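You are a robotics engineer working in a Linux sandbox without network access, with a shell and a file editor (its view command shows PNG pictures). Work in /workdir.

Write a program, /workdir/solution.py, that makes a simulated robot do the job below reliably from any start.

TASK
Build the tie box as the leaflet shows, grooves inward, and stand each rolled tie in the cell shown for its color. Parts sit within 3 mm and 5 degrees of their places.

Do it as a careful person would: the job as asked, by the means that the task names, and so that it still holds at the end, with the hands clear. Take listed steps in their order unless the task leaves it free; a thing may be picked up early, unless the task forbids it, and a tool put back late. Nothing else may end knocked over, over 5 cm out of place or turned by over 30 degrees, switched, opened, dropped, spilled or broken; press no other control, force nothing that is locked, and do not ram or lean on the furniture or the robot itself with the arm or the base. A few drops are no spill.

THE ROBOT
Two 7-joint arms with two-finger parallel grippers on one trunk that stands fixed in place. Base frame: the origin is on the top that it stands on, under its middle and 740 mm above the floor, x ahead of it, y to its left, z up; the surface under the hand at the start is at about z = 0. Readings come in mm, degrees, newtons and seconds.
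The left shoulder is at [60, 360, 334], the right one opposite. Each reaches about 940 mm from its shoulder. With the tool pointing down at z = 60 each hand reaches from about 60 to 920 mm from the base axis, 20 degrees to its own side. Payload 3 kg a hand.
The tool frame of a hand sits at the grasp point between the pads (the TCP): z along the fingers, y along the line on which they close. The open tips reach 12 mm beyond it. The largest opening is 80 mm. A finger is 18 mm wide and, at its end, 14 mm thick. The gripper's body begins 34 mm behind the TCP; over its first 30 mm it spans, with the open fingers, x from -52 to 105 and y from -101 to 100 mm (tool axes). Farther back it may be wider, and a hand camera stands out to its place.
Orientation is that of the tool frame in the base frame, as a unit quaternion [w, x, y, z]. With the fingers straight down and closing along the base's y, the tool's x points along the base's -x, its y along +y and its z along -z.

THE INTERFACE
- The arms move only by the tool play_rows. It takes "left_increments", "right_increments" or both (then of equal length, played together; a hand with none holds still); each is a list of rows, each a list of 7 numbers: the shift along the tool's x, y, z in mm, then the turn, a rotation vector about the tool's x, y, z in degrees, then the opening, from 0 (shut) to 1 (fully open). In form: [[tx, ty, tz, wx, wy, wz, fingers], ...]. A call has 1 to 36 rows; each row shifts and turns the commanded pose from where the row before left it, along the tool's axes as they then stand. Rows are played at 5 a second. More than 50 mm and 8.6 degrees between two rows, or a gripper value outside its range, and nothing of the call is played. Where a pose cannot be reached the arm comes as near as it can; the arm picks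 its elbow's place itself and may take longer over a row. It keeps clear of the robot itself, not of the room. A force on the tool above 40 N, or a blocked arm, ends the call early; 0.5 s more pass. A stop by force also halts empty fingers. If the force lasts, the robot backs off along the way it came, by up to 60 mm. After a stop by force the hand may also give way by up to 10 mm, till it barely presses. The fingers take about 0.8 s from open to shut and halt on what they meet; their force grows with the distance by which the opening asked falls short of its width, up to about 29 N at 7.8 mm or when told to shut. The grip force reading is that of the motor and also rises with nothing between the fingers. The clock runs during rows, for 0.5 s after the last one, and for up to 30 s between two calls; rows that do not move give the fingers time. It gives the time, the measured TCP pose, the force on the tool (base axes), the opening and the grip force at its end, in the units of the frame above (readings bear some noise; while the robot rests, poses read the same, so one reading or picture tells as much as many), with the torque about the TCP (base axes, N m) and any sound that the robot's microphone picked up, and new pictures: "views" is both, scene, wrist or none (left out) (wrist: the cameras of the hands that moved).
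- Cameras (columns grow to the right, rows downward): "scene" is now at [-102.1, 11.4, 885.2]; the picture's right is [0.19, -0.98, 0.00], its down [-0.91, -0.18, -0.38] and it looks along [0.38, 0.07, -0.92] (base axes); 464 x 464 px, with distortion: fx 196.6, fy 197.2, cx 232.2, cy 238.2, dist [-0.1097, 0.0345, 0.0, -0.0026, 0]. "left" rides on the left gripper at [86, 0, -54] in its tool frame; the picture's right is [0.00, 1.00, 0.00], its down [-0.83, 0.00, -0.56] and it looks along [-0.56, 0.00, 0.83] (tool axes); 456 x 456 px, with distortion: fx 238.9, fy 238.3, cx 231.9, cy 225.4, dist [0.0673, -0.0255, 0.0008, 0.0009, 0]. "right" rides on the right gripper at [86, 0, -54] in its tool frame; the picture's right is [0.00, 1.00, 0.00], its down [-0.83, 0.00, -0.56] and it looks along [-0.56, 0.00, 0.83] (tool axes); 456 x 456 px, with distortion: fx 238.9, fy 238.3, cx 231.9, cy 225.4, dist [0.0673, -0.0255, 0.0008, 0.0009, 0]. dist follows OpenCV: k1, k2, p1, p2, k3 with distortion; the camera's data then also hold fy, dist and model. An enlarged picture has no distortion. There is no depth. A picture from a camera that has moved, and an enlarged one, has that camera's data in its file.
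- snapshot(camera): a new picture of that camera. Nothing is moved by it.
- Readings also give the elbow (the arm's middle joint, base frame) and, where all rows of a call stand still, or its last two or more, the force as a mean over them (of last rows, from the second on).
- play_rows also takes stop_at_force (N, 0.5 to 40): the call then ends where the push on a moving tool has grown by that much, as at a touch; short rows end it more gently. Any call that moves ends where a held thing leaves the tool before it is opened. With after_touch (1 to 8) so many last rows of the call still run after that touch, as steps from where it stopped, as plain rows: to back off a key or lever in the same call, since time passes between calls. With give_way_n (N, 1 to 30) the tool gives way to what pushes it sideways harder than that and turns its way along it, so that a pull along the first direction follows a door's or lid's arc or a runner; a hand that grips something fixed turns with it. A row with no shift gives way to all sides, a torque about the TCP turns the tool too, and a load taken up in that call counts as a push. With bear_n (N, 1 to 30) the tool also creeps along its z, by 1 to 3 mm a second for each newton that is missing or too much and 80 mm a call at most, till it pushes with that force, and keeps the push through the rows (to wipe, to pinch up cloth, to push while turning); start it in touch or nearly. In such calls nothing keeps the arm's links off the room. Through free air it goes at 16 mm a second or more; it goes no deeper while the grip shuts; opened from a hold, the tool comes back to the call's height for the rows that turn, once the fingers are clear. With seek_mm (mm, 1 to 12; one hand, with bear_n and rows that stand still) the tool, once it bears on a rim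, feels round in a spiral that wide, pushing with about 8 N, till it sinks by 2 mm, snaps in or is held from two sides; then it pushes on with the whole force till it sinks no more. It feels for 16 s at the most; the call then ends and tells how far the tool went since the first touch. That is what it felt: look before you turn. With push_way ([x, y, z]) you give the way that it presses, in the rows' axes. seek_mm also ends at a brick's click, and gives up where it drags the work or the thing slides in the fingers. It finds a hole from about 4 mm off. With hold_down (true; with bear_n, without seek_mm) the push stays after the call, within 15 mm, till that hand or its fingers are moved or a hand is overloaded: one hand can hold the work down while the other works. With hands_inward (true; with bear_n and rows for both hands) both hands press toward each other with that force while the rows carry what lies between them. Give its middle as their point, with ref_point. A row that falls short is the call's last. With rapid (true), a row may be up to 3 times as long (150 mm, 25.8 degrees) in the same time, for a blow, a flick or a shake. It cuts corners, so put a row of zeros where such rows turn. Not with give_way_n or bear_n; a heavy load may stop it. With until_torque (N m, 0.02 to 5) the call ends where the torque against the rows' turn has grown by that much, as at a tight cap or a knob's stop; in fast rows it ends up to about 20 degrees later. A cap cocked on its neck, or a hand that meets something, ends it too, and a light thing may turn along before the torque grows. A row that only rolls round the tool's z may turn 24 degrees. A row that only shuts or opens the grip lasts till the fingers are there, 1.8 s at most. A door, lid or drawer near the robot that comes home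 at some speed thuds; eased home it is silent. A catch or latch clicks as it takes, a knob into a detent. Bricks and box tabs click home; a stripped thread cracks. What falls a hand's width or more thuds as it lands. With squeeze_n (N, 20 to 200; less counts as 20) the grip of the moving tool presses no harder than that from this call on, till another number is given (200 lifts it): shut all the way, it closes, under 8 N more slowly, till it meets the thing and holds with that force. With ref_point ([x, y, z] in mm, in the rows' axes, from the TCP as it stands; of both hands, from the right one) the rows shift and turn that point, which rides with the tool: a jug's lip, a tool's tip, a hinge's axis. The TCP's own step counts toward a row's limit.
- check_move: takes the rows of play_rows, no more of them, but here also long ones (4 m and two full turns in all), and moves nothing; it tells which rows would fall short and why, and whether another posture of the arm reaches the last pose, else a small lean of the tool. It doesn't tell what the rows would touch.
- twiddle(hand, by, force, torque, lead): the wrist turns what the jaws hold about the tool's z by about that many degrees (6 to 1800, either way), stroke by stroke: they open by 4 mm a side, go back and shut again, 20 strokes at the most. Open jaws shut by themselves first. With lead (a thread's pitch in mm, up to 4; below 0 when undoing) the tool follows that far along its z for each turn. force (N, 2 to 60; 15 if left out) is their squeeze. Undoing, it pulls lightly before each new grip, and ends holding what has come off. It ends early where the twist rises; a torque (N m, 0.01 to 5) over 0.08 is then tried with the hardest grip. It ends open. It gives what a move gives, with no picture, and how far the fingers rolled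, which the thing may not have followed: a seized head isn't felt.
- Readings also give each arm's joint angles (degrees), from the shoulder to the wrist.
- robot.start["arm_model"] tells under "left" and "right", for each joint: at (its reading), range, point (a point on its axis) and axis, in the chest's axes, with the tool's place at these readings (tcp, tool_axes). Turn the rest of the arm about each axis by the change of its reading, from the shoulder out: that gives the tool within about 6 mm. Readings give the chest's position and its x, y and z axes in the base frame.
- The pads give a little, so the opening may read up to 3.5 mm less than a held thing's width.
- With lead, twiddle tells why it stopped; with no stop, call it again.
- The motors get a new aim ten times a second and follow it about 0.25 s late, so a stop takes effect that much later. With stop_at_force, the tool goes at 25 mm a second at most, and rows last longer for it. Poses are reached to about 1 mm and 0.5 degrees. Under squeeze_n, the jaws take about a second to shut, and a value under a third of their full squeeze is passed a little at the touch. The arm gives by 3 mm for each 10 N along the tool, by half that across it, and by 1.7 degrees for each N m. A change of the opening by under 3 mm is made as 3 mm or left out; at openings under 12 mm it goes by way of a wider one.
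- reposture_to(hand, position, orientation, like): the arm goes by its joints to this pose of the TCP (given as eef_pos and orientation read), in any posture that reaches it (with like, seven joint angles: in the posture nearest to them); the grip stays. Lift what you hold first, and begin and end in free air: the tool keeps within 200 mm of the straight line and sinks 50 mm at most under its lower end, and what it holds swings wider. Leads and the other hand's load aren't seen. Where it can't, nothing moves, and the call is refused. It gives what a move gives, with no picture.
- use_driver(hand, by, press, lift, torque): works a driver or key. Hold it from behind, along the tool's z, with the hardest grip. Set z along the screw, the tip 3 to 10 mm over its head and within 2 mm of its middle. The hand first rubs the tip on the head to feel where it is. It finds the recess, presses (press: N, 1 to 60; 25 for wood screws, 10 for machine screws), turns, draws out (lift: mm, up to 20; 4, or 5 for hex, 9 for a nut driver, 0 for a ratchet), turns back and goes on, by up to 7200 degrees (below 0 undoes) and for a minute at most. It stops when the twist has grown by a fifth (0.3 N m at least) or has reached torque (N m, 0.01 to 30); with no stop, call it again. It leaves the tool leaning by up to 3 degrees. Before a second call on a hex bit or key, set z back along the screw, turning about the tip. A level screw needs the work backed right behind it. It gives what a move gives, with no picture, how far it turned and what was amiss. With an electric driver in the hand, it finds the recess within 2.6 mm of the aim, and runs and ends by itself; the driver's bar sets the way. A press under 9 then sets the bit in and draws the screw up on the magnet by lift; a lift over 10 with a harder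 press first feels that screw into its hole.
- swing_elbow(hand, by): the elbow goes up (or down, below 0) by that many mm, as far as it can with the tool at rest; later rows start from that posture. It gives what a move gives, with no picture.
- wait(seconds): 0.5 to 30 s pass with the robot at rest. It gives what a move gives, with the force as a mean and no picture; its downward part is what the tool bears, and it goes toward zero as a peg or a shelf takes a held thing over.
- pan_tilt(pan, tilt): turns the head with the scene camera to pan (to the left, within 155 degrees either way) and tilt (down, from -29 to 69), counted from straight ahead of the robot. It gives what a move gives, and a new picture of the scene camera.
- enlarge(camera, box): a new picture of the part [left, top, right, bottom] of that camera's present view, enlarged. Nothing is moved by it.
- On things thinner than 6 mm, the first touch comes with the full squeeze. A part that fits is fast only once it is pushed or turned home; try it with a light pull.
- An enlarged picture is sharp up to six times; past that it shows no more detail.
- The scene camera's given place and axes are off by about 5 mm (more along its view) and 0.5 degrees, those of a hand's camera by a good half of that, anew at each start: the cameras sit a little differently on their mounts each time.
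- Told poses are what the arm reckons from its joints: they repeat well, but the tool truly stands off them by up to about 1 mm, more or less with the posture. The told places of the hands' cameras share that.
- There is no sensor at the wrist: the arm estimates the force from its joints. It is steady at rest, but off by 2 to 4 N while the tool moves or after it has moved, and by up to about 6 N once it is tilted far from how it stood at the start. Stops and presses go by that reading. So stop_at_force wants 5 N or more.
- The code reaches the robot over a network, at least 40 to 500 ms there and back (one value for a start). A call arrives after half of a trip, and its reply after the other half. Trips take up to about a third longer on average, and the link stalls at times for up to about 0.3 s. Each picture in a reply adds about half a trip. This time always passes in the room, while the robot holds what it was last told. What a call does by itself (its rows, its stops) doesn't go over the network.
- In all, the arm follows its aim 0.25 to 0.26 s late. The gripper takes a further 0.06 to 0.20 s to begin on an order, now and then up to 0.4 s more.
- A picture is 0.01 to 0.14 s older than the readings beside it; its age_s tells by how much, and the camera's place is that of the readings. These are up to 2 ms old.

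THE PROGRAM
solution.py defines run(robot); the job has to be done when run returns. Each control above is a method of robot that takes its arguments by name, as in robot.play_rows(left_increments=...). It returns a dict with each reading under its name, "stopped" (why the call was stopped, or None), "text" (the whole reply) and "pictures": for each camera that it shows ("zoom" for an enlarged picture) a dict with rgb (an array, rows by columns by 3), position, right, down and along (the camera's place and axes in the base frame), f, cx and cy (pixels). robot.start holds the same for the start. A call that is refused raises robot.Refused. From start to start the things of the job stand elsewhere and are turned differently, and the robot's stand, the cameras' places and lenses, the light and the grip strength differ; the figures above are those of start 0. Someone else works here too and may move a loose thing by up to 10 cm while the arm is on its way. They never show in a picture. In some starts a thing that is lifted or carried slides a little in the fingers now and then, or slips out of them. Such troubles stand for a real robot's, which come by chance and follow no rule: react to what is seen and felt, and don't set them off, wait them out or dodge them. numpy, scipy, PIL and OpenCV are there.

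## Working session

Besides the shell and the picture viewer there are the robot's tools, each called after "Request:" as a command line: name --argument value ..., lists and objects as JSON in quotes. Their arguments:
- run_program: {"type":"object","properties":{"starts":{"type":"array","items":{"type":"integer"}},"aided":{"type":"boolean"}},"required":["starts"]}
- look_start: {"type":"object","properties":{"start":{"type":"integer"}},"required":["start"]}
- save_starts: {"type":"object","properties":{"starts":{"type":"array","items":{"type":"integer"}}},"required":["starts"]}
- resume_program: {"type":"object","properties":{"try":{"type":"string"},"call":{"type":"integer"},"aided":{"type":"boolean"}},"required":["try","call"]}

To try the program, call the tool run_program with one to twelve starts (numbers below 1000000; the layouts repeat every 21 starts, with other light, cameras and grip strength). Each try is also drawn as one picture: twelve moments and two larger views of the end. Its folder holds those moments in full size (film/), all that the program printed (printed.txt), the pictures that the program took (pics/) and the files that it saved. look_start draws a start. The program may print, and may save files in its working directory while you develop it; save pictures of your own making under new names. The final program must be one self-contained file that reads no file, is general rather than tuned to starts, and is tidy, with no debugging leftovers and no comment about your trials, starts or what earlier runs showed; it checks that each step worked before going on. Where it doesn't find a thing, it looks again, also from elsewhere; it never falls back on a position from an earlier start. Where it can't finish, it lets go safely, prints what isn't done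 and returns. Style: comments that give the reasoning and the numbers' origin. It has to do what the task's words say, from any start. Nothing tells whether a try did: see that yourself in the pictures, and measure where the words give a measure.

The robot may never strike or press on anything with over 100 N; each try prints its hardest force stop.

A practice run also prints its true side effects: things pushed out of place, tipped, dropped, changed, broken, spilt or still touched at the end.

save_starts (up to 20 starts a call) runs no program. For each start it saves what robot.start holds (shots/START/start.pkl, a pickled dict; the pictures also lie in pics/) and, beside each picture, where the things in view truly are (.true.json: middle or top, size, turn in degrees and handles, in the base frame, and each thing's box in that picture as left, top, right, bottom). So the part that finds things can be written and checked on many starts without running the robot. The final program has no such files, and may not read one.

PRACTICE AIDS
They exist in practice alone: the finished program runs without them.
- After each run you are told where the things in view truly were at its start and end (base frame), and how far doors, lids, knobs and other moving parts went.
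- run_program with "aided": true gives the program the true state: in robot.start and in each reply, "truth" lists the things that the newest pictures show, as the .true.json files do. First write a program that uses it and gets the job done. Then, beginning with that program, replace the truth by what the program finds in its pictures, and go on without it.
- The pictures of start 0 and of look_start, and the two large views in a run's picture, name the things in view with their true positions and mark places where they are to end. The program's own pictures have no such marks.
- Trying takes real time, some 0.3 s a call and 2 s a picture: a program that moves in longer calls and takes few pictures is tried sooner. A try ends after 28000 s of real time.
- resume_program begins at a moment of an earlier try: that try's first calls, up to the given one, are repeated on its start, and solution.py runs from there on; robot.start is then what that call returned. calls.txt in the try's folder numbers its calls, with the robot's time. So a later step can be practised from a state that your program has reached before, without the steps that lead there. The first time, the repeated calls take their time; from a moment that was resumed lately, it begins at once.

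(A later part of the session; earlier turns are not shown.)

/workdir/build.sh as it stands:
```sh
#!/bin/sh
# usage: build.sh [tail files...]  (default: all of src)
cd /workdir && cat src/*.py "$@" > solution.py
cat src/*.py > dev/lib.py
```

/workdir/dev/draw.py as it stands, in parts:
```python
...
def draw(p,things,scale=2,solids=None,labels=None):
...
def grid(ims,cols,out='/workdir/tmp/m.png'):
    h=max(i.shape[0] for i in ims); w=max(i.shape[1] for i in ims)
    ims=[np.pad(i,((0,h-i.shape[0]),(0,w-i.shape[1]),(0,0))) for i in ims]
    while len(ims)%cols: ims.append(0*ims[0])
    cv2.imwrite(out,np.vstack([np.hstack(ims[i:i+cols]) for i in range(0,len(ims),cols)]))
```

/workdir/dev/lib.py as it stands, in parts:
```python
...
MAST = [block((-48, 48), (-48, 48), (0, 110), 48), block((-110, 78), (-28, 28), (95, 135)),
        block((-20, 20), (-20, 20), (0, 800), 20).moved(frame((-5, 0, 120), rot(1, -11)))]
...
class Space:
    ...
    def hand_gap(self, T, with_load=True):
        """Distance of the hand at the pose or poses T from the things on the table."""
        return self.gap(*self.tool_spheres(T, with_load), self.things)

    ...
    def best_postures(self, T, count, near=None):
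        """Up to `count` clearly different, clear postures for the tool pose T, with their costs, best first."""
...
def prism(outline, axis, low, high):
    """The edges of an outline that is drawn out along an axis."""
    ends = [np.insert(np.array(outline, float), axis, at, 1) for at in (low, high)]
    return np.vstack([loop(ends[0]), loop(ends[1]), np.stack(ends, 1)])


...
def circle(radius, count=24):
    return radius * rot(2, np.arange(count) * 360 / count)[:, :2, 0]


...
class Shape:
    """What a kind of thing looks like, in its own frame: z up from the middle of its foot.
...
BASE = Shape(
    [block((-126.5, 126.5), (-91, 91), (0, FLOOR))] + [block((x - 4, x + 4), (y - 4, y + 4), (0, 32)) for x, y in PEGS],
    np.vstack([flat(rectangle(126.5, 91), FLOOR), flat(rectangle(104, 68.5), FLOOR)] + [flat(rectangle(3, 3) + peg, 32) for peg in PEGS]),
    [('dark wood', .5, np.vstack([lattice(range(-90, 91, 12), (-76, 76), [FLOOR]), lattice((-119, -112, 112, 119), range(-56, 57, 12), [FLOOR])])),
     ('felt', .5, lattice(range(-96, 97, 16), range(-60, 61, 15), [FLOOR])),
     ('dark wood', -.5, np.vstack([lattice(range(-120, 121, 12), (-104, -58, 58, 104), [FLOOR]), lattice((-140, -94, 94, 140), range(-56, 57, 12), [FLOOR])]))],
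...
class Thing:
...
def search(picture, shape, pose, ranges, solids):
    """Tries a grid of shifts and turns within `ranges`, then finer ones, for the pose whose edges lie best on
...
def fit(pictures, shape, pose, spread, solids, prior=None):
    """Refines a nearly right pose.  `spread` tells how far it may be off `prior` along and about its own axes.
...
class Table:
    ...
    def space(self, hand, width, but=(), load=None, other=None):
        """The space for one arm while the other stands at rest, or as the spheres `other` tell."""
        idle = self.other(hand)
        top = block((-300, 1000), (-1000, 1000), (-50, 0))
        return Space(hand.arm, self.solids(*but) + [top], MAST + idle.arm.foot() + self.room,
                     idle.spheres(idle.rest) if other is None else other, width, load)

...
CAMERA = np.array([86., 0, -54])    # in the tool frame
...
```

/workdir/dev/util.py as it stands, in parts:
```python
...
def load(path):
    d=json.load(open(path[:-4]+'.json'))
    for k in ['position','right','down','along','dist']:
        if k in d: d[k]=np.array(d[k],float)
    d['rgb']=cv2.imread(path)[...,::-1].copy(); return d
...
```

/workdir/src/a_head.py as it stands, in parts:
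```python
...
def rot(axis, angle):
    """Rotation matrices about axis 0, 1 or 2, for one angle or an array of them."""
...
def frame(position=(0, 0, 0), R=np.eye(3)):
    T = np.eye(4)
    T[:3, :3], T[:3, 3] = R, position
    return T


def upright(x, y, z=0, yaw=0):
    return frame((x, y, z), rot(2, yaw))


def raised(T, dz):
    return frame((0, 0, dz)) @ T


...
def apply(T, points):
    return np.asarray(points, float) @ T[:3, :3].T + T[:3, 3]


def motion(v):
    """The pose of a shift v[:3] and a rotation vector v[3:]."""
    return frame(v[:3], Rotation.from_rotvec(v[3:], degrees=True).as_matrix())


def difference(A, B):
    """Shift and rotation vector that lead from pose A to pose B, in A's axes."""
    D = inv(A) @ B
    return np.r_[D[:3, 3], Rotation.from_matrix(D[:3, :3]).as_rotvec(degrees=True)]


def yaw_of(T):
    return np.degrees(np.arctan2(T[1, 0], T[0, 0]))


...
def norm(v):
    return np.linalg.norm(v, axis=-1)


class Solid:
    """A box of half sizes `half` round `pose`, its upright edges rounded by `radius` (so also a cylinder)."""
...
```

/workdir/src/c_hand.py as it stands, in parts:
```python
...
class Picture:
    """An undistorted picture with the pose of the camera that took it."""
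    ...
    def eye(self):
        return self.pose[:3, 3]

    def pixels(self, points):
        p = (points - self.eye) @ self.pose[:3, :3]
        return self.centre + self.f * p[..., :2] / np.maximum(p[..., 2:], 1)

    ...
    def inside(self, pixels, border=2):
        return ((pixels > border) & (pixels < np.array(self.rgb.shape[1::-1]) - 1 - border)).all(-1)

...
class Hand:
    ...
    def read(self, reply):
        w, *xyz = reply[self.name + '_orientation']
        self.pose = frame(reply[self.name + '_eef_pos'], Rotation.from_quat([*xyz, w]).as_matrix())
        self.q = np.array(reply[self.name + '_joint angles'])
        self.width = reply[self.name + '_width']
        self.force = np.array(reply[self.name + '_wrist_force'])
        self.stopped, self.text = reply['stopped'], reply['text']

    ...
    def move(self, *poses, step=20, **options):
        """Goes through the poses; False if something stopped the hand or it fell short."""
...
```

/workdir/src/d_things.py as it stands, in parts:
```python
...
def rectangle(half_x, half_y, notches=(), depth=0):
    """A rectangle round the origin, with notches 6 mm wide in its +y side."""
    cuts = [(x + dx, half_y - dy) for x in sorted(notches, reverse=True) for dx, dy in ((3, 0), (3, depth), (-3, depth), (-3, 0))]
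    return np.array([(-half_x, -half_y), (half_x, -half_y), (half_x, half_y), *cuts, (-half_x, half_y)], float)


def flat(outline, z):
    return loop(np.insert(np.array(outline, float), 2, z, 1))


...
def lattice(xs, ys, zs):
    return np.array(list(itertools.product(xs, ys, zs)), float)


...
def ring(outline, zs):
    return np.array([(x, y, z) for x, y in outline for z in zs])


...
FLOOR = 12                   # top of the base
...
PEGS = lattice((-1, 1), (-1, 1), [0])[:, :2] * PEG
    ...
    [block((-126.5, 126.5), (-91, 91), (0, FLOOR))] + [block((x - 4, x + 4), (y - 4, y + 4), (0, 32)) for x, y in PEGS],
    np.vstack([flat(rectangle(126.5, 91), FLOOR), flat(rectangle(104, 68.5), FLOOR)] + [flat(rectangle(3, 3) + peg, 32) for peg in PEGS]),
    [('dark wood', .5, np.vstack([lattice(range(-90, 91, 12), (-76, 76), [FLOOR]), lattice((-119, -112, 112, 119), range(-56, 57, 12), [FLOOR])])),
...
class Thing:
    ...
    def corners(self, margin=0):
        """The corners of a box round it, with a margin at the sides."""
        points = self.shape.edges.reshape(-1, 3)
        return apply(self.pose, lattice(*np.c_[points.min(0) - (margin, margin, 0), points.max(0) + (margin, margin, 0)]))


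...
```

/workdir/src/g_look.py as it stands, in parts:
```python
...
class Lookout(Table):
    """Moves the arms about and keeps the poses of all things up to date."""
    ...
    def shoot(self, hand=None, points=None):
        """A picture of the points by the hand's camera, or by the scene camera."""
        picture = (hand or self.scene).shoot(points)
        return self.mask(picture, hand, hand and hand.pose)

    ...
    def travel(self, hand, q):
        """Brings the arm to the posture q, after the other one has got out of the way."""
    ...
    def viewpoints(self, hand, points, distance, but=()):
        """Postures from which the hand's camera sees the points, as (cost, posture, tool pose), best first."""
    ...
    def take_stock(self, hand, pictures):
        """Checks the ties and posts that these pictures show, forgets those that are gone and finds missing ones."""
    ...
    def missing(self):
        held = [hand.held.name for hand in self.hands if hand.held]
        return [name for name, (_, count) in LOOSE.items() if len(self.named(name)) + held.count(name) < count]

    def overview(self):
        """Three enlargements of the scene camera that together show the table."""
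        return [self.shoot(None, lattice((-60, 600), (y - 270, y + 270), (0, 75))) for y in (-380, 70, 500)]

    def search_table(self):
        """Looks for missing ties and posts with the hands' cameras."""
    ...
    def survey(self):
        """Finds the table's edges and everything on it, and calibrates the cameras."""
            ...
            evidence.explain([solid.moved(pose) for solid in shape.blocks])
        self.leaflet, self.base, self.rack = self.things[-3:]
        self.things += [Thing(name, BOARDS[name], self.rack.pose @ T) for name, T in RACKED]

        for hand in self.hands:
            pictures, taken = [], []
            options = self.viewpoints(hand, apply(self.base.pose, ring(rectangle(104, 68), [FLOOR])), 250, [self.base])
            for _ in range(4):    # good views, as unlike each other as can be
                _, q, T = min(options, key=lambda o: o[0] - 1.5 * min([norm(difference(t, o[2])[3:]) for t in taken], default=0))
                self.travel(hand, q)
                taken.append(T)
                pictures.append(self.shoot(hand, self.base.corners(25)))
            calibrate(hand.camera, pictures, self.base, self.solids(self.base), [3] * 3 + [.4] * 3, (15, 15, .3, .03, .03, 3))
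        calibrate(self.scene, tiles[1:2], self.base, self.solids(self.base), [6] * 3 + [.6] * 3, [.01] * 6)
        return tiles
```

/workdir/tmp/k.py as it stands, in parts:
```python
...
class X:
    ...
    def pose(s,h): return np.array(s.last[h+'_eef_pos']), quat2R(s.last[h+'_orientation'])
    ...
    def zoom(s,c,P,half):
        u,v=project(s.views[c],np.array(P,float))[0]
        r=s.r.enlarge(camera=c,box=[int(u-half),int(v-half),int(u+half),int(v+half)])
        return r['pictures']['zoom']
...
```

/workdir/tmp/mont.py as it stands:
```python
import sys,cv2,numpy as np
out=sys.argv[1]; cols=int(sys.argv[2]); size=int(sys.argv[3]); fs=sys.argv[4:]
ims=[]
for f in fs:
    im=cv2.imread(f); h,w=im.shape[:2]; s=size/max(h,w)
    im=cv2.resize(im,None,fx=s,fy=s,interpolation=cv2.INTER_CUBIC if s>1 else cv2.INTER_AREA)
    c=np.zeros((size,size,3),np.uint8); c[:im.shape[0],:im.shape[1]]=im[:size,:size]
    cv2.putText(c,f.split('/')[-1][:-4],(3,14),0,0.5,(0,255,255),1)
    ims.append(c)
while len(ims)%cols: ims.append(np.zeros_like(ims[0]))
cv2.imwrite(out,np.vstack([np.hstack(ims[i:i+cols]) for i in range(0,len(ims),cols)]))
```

```bash
cd /workdir && cat > dev/log.py <<'E'


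import pickle, time, traceback
np.set_printoptions(precision=2, suppress=True, linewidth=220)
LOG = open('log.txt', 'w')
def log(*a):
    print(*a, file=LOG, flush=True)
class Spy:
    def __init__(self, robot):
        self._r, self.start, self.Refused, self.n, self.pic = robot, robot.start, robot.Refused, 0, 0
    def __getattr__(self, name):
        f = getattr(self._r, name)
        def call(**k):
            self.n += 1
            try:
                r = f(**k)
            except self._r.Refused as e:
                log(f'#{self.n} {name} REFUSED', str(e)[:200], np.array(k.get('like', 0))); raise
            if name == 'reposture_to':
                q = np.array(r[k['hand'] + '_joint angles'])
                log(f'#{self.n} t{r["t"]:.0f} rep {k["hand"][0]}', np.array(k['position']).round(), q.round(), 'OFF %.1f' % np.abs(q - k['like']).max() if np.abs(q - k['like']).max() > 2 else '', r['stopped'] or '')
            elif name == 'play_rows':
                h = 'left' if 'left_increments' in k else 'right'; rows = np.array(k[h + '_increments'])
                log(f'#{self.n} t{r["t"]:.0f} rows {h[0]} {len(rows)}', np.array(r[h + '_eef_pos']), 'F', np.array(r[h + '_wrist_force']), 'w', r[h + '_width'], r['stopped'] or '',
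                    *[l[:200] for l in r['text'].split('\n') if not l.startswith(('t:', 'left_', 'right_', 'chest', 'head')) and l.strip()][:3])
            elif name == 'enlarge':
                log(f'#{self.n} pic', k['camera'], k['box'])
            return r
        return call
E
cat > dev/exp1.py <<'E'

_cal=calibrate
def calibrate(camera,pictures,base,*a):
    r,v=_cal(camera,pictures,base,*a); n=len(v)*6
    print(camera.name,v[0],'base',base.pose[:3,3],round(yaw_of(base.pose),2),'px',np.median(np.abs(r.fun[:-n])).round(3),len(r.fun),'own',np.abs(v[2:]).max(0))
    return r,v
def run(robot):
    robot=Spy(robot)
    j=Lookout(robot); tiles=j.survey()
    for h in j.hands: log(h.mount[:3,3],np.array(h.mounts))
    pickle.dump({h.name:h.camera.correction for h in j.hands},open('corr.pkl','wb'))
    j.travel(j.hands[0],j.hands[1].rest)
    j.take_stock(None,j.overview())
    print(j.missing()); j.search_table()
    for t in j.things: log(t.name,t.pose[:3,3],round(yaw_of(t.pose),1),round(t.blur,2))
    h=j.hands[0]
    for d in 130,190,300,400:
        _,q,T=j.viewpoints(h,apply(j.base.pose,ring(rectangle(60,60),[12])),d,[j.base])[0] if d>170 else j.viewpoints(h,apply(j.base.pose,ring(rectangle(60,60),[12])),200,[j.base])[0]
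        j.travel(h,q)
        if d<170: h.move(raised(h.aim,-55))
        j.shoot(h,j.base.corners(20)); log('base view',d)
        if d==190:
            for x,y in PEGS: j.shoot(h,apply(j.base.pose,lattice((x-25,x+25),(y-25,y+25),(12,32))))
        if d<170: h.move(raised(h.aim,55))
    # mast pictures
    for h in j.hands:
        for el,az,z in (30,0,110),(25,h.arm.side*50,110),(65,h.arm.side*25,110),(15,h.arm.side*30,110),(40,h.arm.side*80,100):
            d=-rot(2,az)@rot(1,-el)[:,0]; opts=[]; sp=j.space(h,80)
            for roll in range(0,360,30):
                x=np.cross([0,0,1],d); x/=norm(x); R=np.c_[x,np.cross(d,x),d]@rot(2,roll)@rot(1,21)
                T=frame(np.array((50,0,z))-R@(CAMERA+240*rot(1,-21)[:,2]),R)
                if sp.hand_gap(T)>30: opts+=sp.best_postures(T,1,h.q)
            if opts:
                try:
                    j.travel(h,min(opts,key=lambda o:o[0])[1]); j.shoot(h,lattice((-60,90),(-60,60),(0,180))); log('mast view',h.name,el,az)
                except Trouble as e: log(e)
E
python - <<'E'
s=open('/workdir/src/g_look.py').read()
s=s.replace("""key=lambda o: o[0] - 1.5 * min([norm(difference(t, o[2])[3:]) for t in taken], default=0))""",
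"""key=lambda o: o[0] + .2 * np.abs(o[1] - hand.q).max()
                              - 1.5 * min([60] + [norm(difference(t, o[2])[3:]) for t in taken]))""")
open('/workdir/src/g_look.py','w').write(s)
s=open('/workdir/src/d_things.py').read()
s=s.replace("""flat(rectangle(126.5, 91), FLOOR), flat(rectangle(104, 68.5), FLOOR)] + [flat(rectangle(3, 3) + peg, 32) for peg in PEGS])""","""flat(rectangle(126.4, 90.8), FLOOR - .4), flat(rectangle(103, 67.5), FLOOR + 1)])""")
open('/workdir/src/d_things.py','w').write(s)
E
./build.sh dev/log.py dev/exp1.py
```

```text
(no output)
```

Request:
run_program --starts '[9]'

```text
start 9: the program ran to its end; ended at 120 s after 83 calls; force stops 0; side effects: none; picture: runs/011_start9/film.png
truly, at the start (base frame, mm): tie box base middle [302.0, 27.0, 16.0], turned 5.0 degrees; corner post middle [435.0, -203.0, 30.0], turned 166.0 degrees; corner post middle [348.0, -307.0, 30.0], turned 1.0 degrees; corner post middle [234.0, -122.0, 30.0], turned -108.0 degrees; long wall middle [301.0, 388.0, 33.0], turned -25.0 degrees; long wall middle [286.0, 355.0, 33.0], turned -25.0 degrees; long divider middle [271.0, 322.0, 31.0], turned -25.0 degrees; short wall middle [256.0, 290.0, 33.0], turned -25.0 degrees; short wall middle [241.0, 257.0, 33.0], turned -25.0 degrees; cross divider middle [226.0, 224.0, 31.0], turned -25.0 degrees; cross divider middle [211.0, 191.0, 31.0], turned -25.0 degrees; red silk tie middle [497.0, -274.0, 38.0], turned 8.0 degrees; blue silk tie middle [346.0, -156.0, 38.0], turned 148.0 degrees; yellow silk tie middle [280.0, -338.0, 38.0], turned 2.0 degrees; green silk tie middle [479.0, -379.0, 38.0], turned 98.0 degrees; purple silk tie middle [51.0, -164.0, 38.0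], turned -15.0 degrees
truly, at the end (base frame, mm): tie box base middle [302.0, 27.0, 16.0], turned 5.0 degrees; corner post middle [435.0, -203.0, 30.0], turned 166.0 degrees; corner post middle [348.0, -307.0, 30.0], turned 1.0 degrees; corner post middle [234.0, -122.0, 30.0], turned -108.0 degrees; long wall middle [301.0, 388.0, 33.0], turned -25.0 degrees; long wall middle [286.0, 355.0, 33.0], turned -25.0 degrees; long divider middle [271.0, 322.0, 31.0], turned -25.0 degrees; short wall middle [256.0, 290.0, 33.0], turned -25.0 degrees; short wall middle [241.0, 257.0, 33.0], turned -25.0 degrees; cross divider middle [226.0, 224.0, 31.0], turned -25.0 degrees; cross divider middle [211.0, 191.0, 31.0], turned -25.0 degrees; red silk tie middle [497.0, -274.0, 38.0], turned 8.0 degrees; blue silk tie middle [346.0, -156.0, 38.0], turned 148.0 degrees; yellow silk tie middle [280.0, -338.0, 38.0], turned 2.0 degrees; green silk tie middle [479.0, -379.0, 38.0], turned 98.0 degrees; purple silk tie middle [51.0, -164.0, 38.0], turned -15.0 degrees
left [-2.5   1.05  1.82 -0.3  -0.23 -0.04] base [301.4   27.43   0.02] -175.31 px 0.125 2138 own [0.04 0.05 0.06 0.01 0.03 0.03]
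right [ 0.19 -2.58  6.34  0.2  -0.08  0.04] base [299.9   27.63   0.81] -175.14 px 0.173 1454 own [0.92 0.28 0.56 0.05 0.12 0.05]
scene [-0.49  7.05  1.62  0.41  0.07  0.65] base [299.9   27.63   0.81] -175.14 px 0.124 255 own [0.   0.02 0.   0.   0.   0.01]
['corner post']
```

```bash
cd /workdir; grep -v ' rep \| pic ' runs/011_start9/log.txt | cut -c1-200; grep 'OFF' runs/011_start9/log.txt;  python tmp/mont.py tmp/m.png 5 380 $(ls runs/011_start9/pics/0[1-9]*.png runs/011_start9/pics/1*.png | tail -20)
```

```text
#1 t1 rows l 3 [582.1 185.3 389.9] F [ 0.3  1.7 -0.1] w 80.0  left joints allow a turn about the tool's z of: [220.0, -100.0]
#2 t3 rows r 3 [ 579.9 -290.6  390. ] F [ 2.5 -0.5 -0.5] w 80.0  right joints allow a turn about the tool's z of: [110.0, -210.0]
[ 86.12  -0.12 -53.5 ] [[ 0.65  0.3   0.23 -0.02 -0.12  0.04]
 [-0.97 -0.47 -0.14 -0.14  0.11 -0.24]
 [-0.64  0.16  0.09 -0.02  0.05 -0.17]
 [-0.68  0.23  0.19 -0.    0.01 -0.01]]
[ 86.63  -0.35 -53.21] [[ 1.27  0.4   0.17 -0.15  0.14  0.15]
 [-1.59 -0.28  0.16  0.08 -0.11 -0.27]
 [-1.55  1.01  0.57  0.07 -0.06 -0.2 ]
 [ 0.04 -0.03  0.22  0.05 -0.05  0.01]]
spray can [ 628. -580.    0.] 0.0 inf
leaflet [496.  64.   0.] -90.0 inf
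base [299.9   27.63   0.81] -175.1 inf
rack [244. 288.   0.] -24.0 inf
cross divider [200.07 189.34   8.  ] -24.0 inf
cross divider [214.71 222.22   8.  ] -24.0 inf
short wall [229.36 255.11   8.  ] -24.0 inf
short wall [244. 288.   8.] -24.0 inf
long divider [258.64 320.89   8.  ] -24.0 inf
long wall [273.29 353.78   8.  ] -24.0 inf
long wall [287.93 386.66   8.  ] -24.0 inf
red tie [ 488.84 -271.83   -0.  ] 0.0 1.93
blue tie [ 339.73 -153.18   -0.  ] -0.0 1.76
yellow tie [ 275.39 -337.83   -0.  ] -0.0 1.79
green tie [ 472.19 -374.17   -0.  ] -0.0 1.97
purple tie [  46.76 -164.05   -0.  ] 0.0 1.6
white tie [ 434.05 -493.32   -0.  ] 0.0 2.02
corner post [ 229.37 -120.8    -0.  ] -108.1 1.68
corner post [ 342.22 -304.73   -0.  ] 0.7 1.82
corner post [ 428.69 -201.64   -0.  ] 166.2 1.85
corner post [ 175.6  -412.88   -0.  ] -86.7 1.16
#43 t63 rows l 3 [352.7  -3.6  76.9] F [ 1.2 -1.3  0.2] w 80.0  left joints allow a turn about the tool's z of: [260.0, -130.0]
base view 130
#45 t65 rows l 3 [352.   -3.  131.1] F [ 0.7 -0.1 -1.8] w 80.0  left joints allow a turn about the tool's z of: [230.0, -110.0]
base view 190
base view 300
base view 400
mast view left 30 0
mast view left 25 50
mast view left 65 25
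mast view left 15 30
mast view left 40 80
mast view right 30 0
mast view right 25 -50
mast view right 65 -25
mast view right 15 -30
mast view right 40 -80
#9 t13 rep l [361.  28. 181.] [ 15.   5.  28. 136.  14.  56.  34.] OFF 2.5 
#15 t21 rep l [239.  28. 181.] [ 72. -15.  -9. 162. -45.  30. -77.] OFF 2.2 
#19 t29 rep r [301.  24. 191.] [ 20.  -3.  38. 145.   3.  37. -35.] OFF 2.1 
#25 t36 rep r [364. -80. 141.] [-11.   5.  40. 149.  63.  49.  37.] OFF 2.5 
#38 t54 rep l [514.  -0. 385.] [ 30.  -0.   3. 114.  21.  60.  23.] OFF 3.8 
#39 t57 rep l [ 244. -356.  201.] [71. 35.  1. 94. 42. 40. 46.] OFF 2.0 
#46 t67 rep l [309.  12. 136.] [ 50.   2.   4. 151.  -0.  27.  -6.] OFF 8.8 
#52 t72 rep l [269. -25. 232.] [ 67.  -3.   0. 137. -19.  61. -42.] OFF 3.8 
#54 t74 rep l [269. -25. 332.] [ 75. -11.  -7. 130. -18.  75. -45.] OFF 2.7 
#65 t90 rep l [128. -44. 445.] [  82.  -46.    4.  156.  138.    9. -150.] OFF 8.2 
#73 t105 rep r [194. -41. 185.] [ 36.   5.   5. 147.  52.  82. -17.] OFF 3.1 
#76 t110 rep r [ 80.  19. 276.] [ 82. -21.   2. 148.  11.  61. -50.] OFF 2.0 
#81 t117 rep r [127.  44. 445.] [  82.  -46.    4.  156.  138.    9. -150.] OFF 8.4 
```

View /workdir/tmp/m.png

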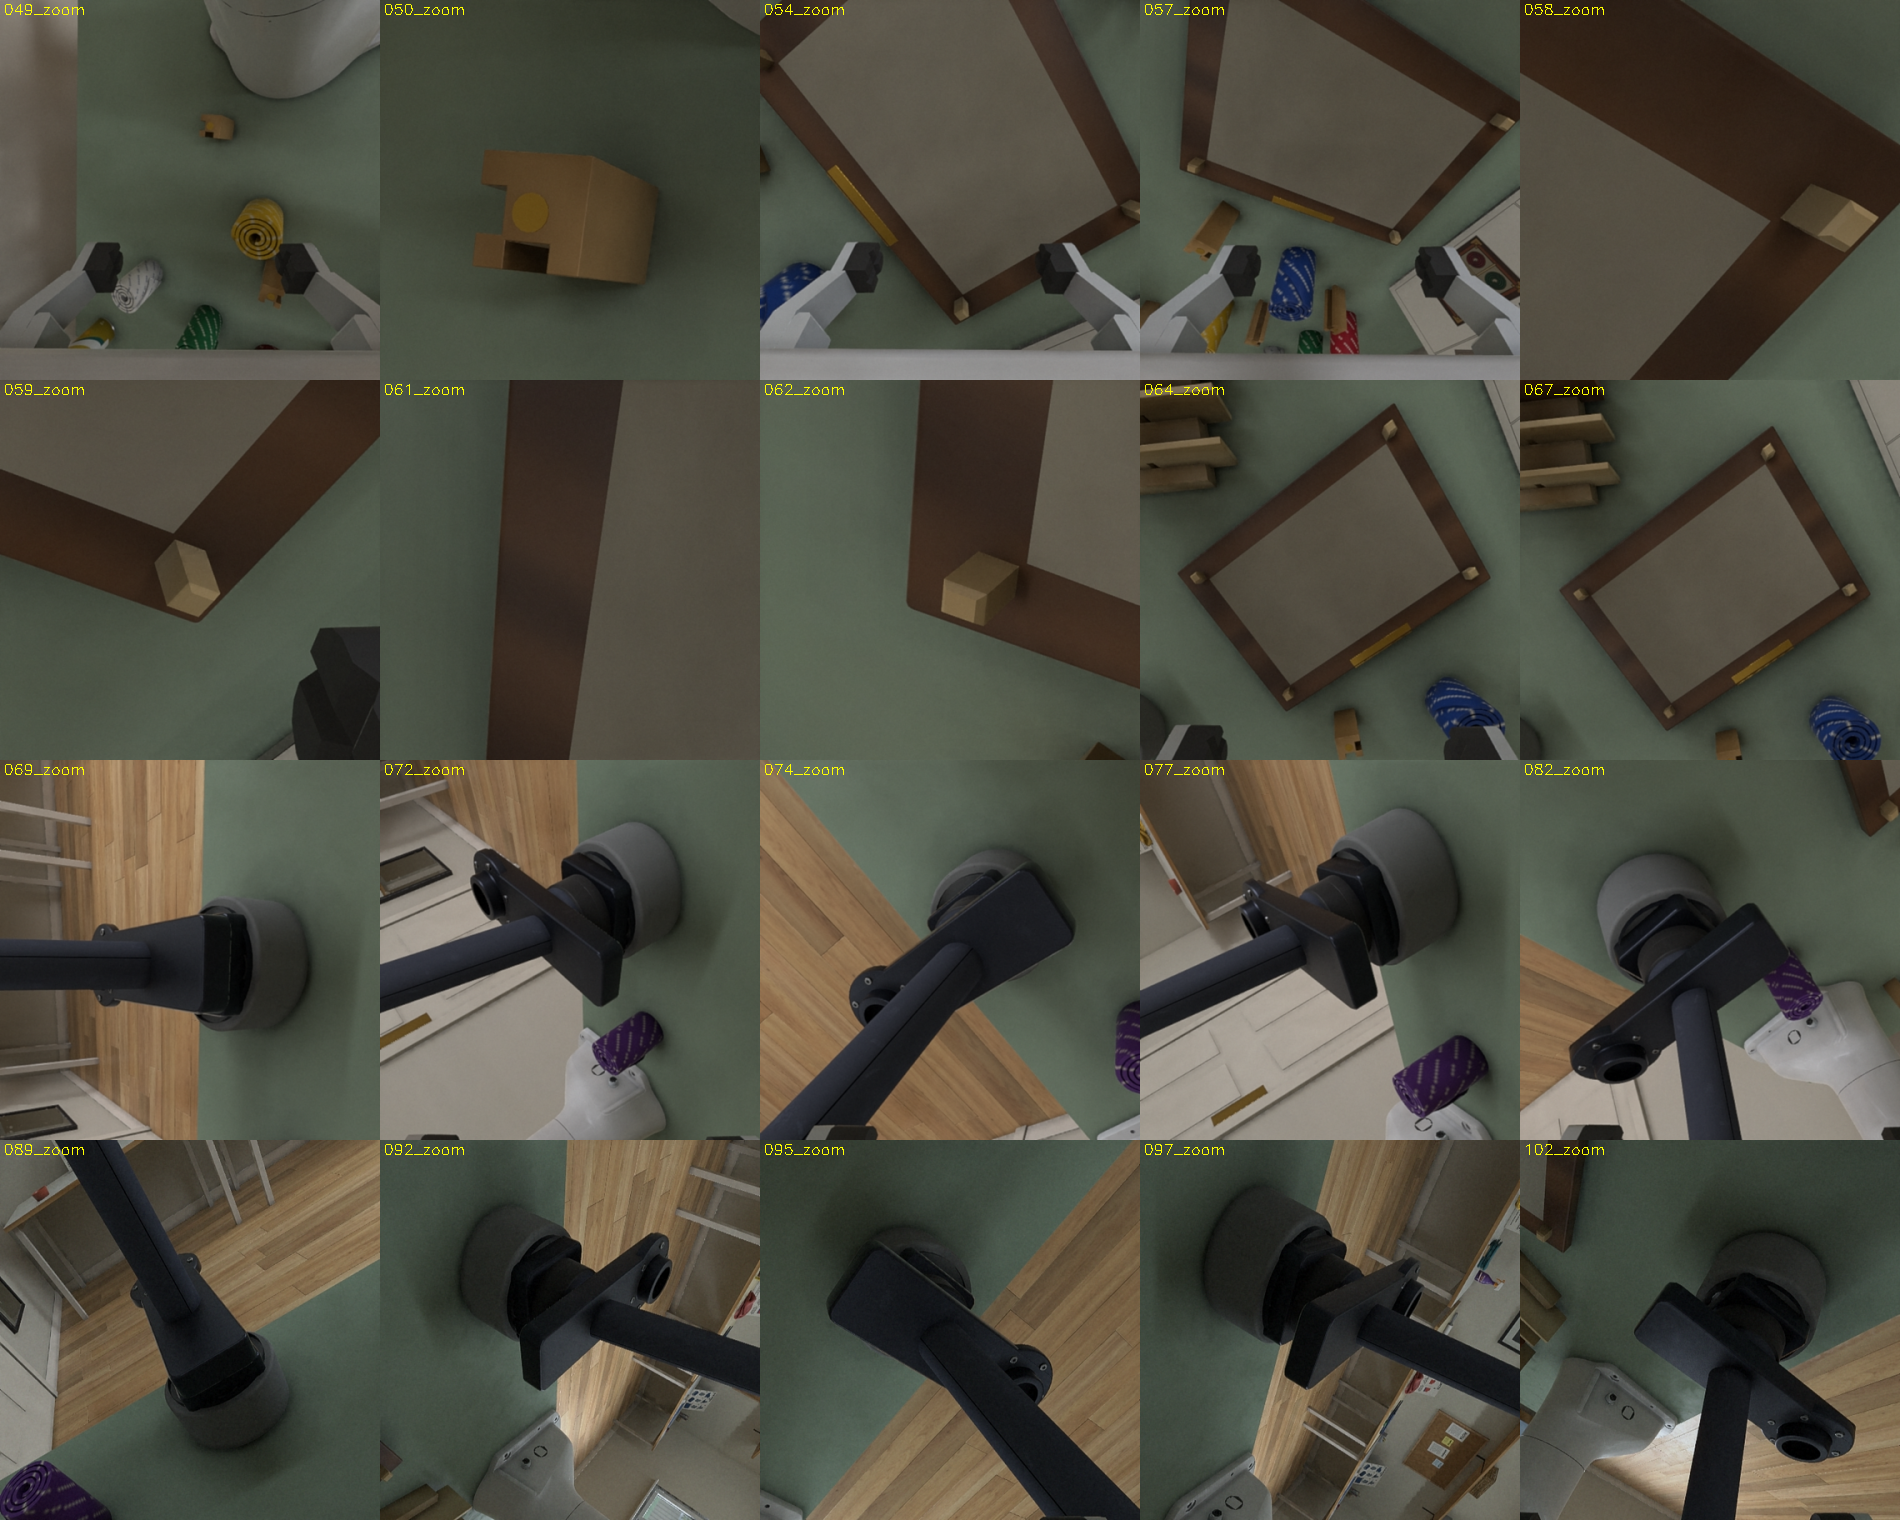

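```bash
cd /workdir && ls runs/011_start9/pics/*.png | xargs -n1 basename | tr '\n' ' '; cat > tmp/res3.py <<'E'
import sys,glob,pickle; sys.path.insert(0,'dev')
from util import *; from draw import *
D='runs/011_start9/'
C=pickle.load(open(D+'corr.pkl','rb')); fs=sorted(glob.glob(D+'pics/*zoom.png'))
B=upright(301.4,27.5,0,-175.2)
for f in fs:
    d=load(f)
    if d['position'][2]>800:
        p=Picture(d,motion(np.array([-0.49,7.05,1.62,0.41,0.07,0.65])))
        if p.inside(p.pixels(B[:3,3])) and p.f<700:
            T=search(p,BASE,B,(10,10,0,0,0,2),[])[1]; T,sh,n=fit([p],BASE,T,(9,9,0,0,0,3),[]); print(f[-12:],d['position'],d['along'],d['f'],T[:3,3],sh)
ims=[]
for i,f in enumerate(fs[-10:]):
    p=Picture(load(f),C['left' if i<5 else 'right']); ts=[]
    for b in MAST:
        h=b.half; e=np.vstack([flat(circle(h[0]),z) for z in (-h[2],h[2])]) if b.radius and h[2]<200 else prism(rectangle(h[0],h[1]),2,-h[2],h[2])
        ts.append(Thing('',Shape([Solid(np.eye(4),h)],e,blocks=[Solid(np.eye(4),h*.7)]),b.pose))
    ims.append(draw(p,ts,1,[]))
grid([ims[i] for i in (1,2,3,4,6,7,8,9)],4)
E
python tmp/res3.py
```

```text
000_left.png 000_right.png 000_scene.png 006_zoom.png 007_zoom.png 008_zoom.png 009_zoom.png 012_zoom.png 014_zoom.png 016_zoom.png 019_zoom.png 024_zoom.png 028_zoom.png 032_zoom.png 035_zoom.png 039_zoom.png 040_zoom.png 041_zoom.png 042_zoom.png 043_zoom.png 045_zoom.png 049_zoom.png 050_zoom.png 054_zoom.png 057_zoom.png 058_zoom.png 059_zoom.png 061_zoom.png 062_zoom.png 064_zoom.png 067_zoom.png 069_zoom.png 072_zoom.png 074_zoom.png 077_zoom.png 082_zoom.png 089_zoom.png 092_zoom.png 095_zoom.png 097_zoom.png 102_zoom.png 006_zoom.png [-99.9  -2.6 886.1] [ 0.4  -0.02 -0.92] 184.0 [300.93  29.25   0.  ] 1.0
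008_zoom.png [-99.9  -2.6 886.1] [ 0.4  -0.02 -0.92] 616.4 [300.28  27.73   0.  ] 0.9915611814345991
040_zoom.png [-99.9  -2.6 886.1] [ 0.4  -0.02 -0.92] 612.0 [300.3   27.74   0.  ] 0.9957627118644068
```

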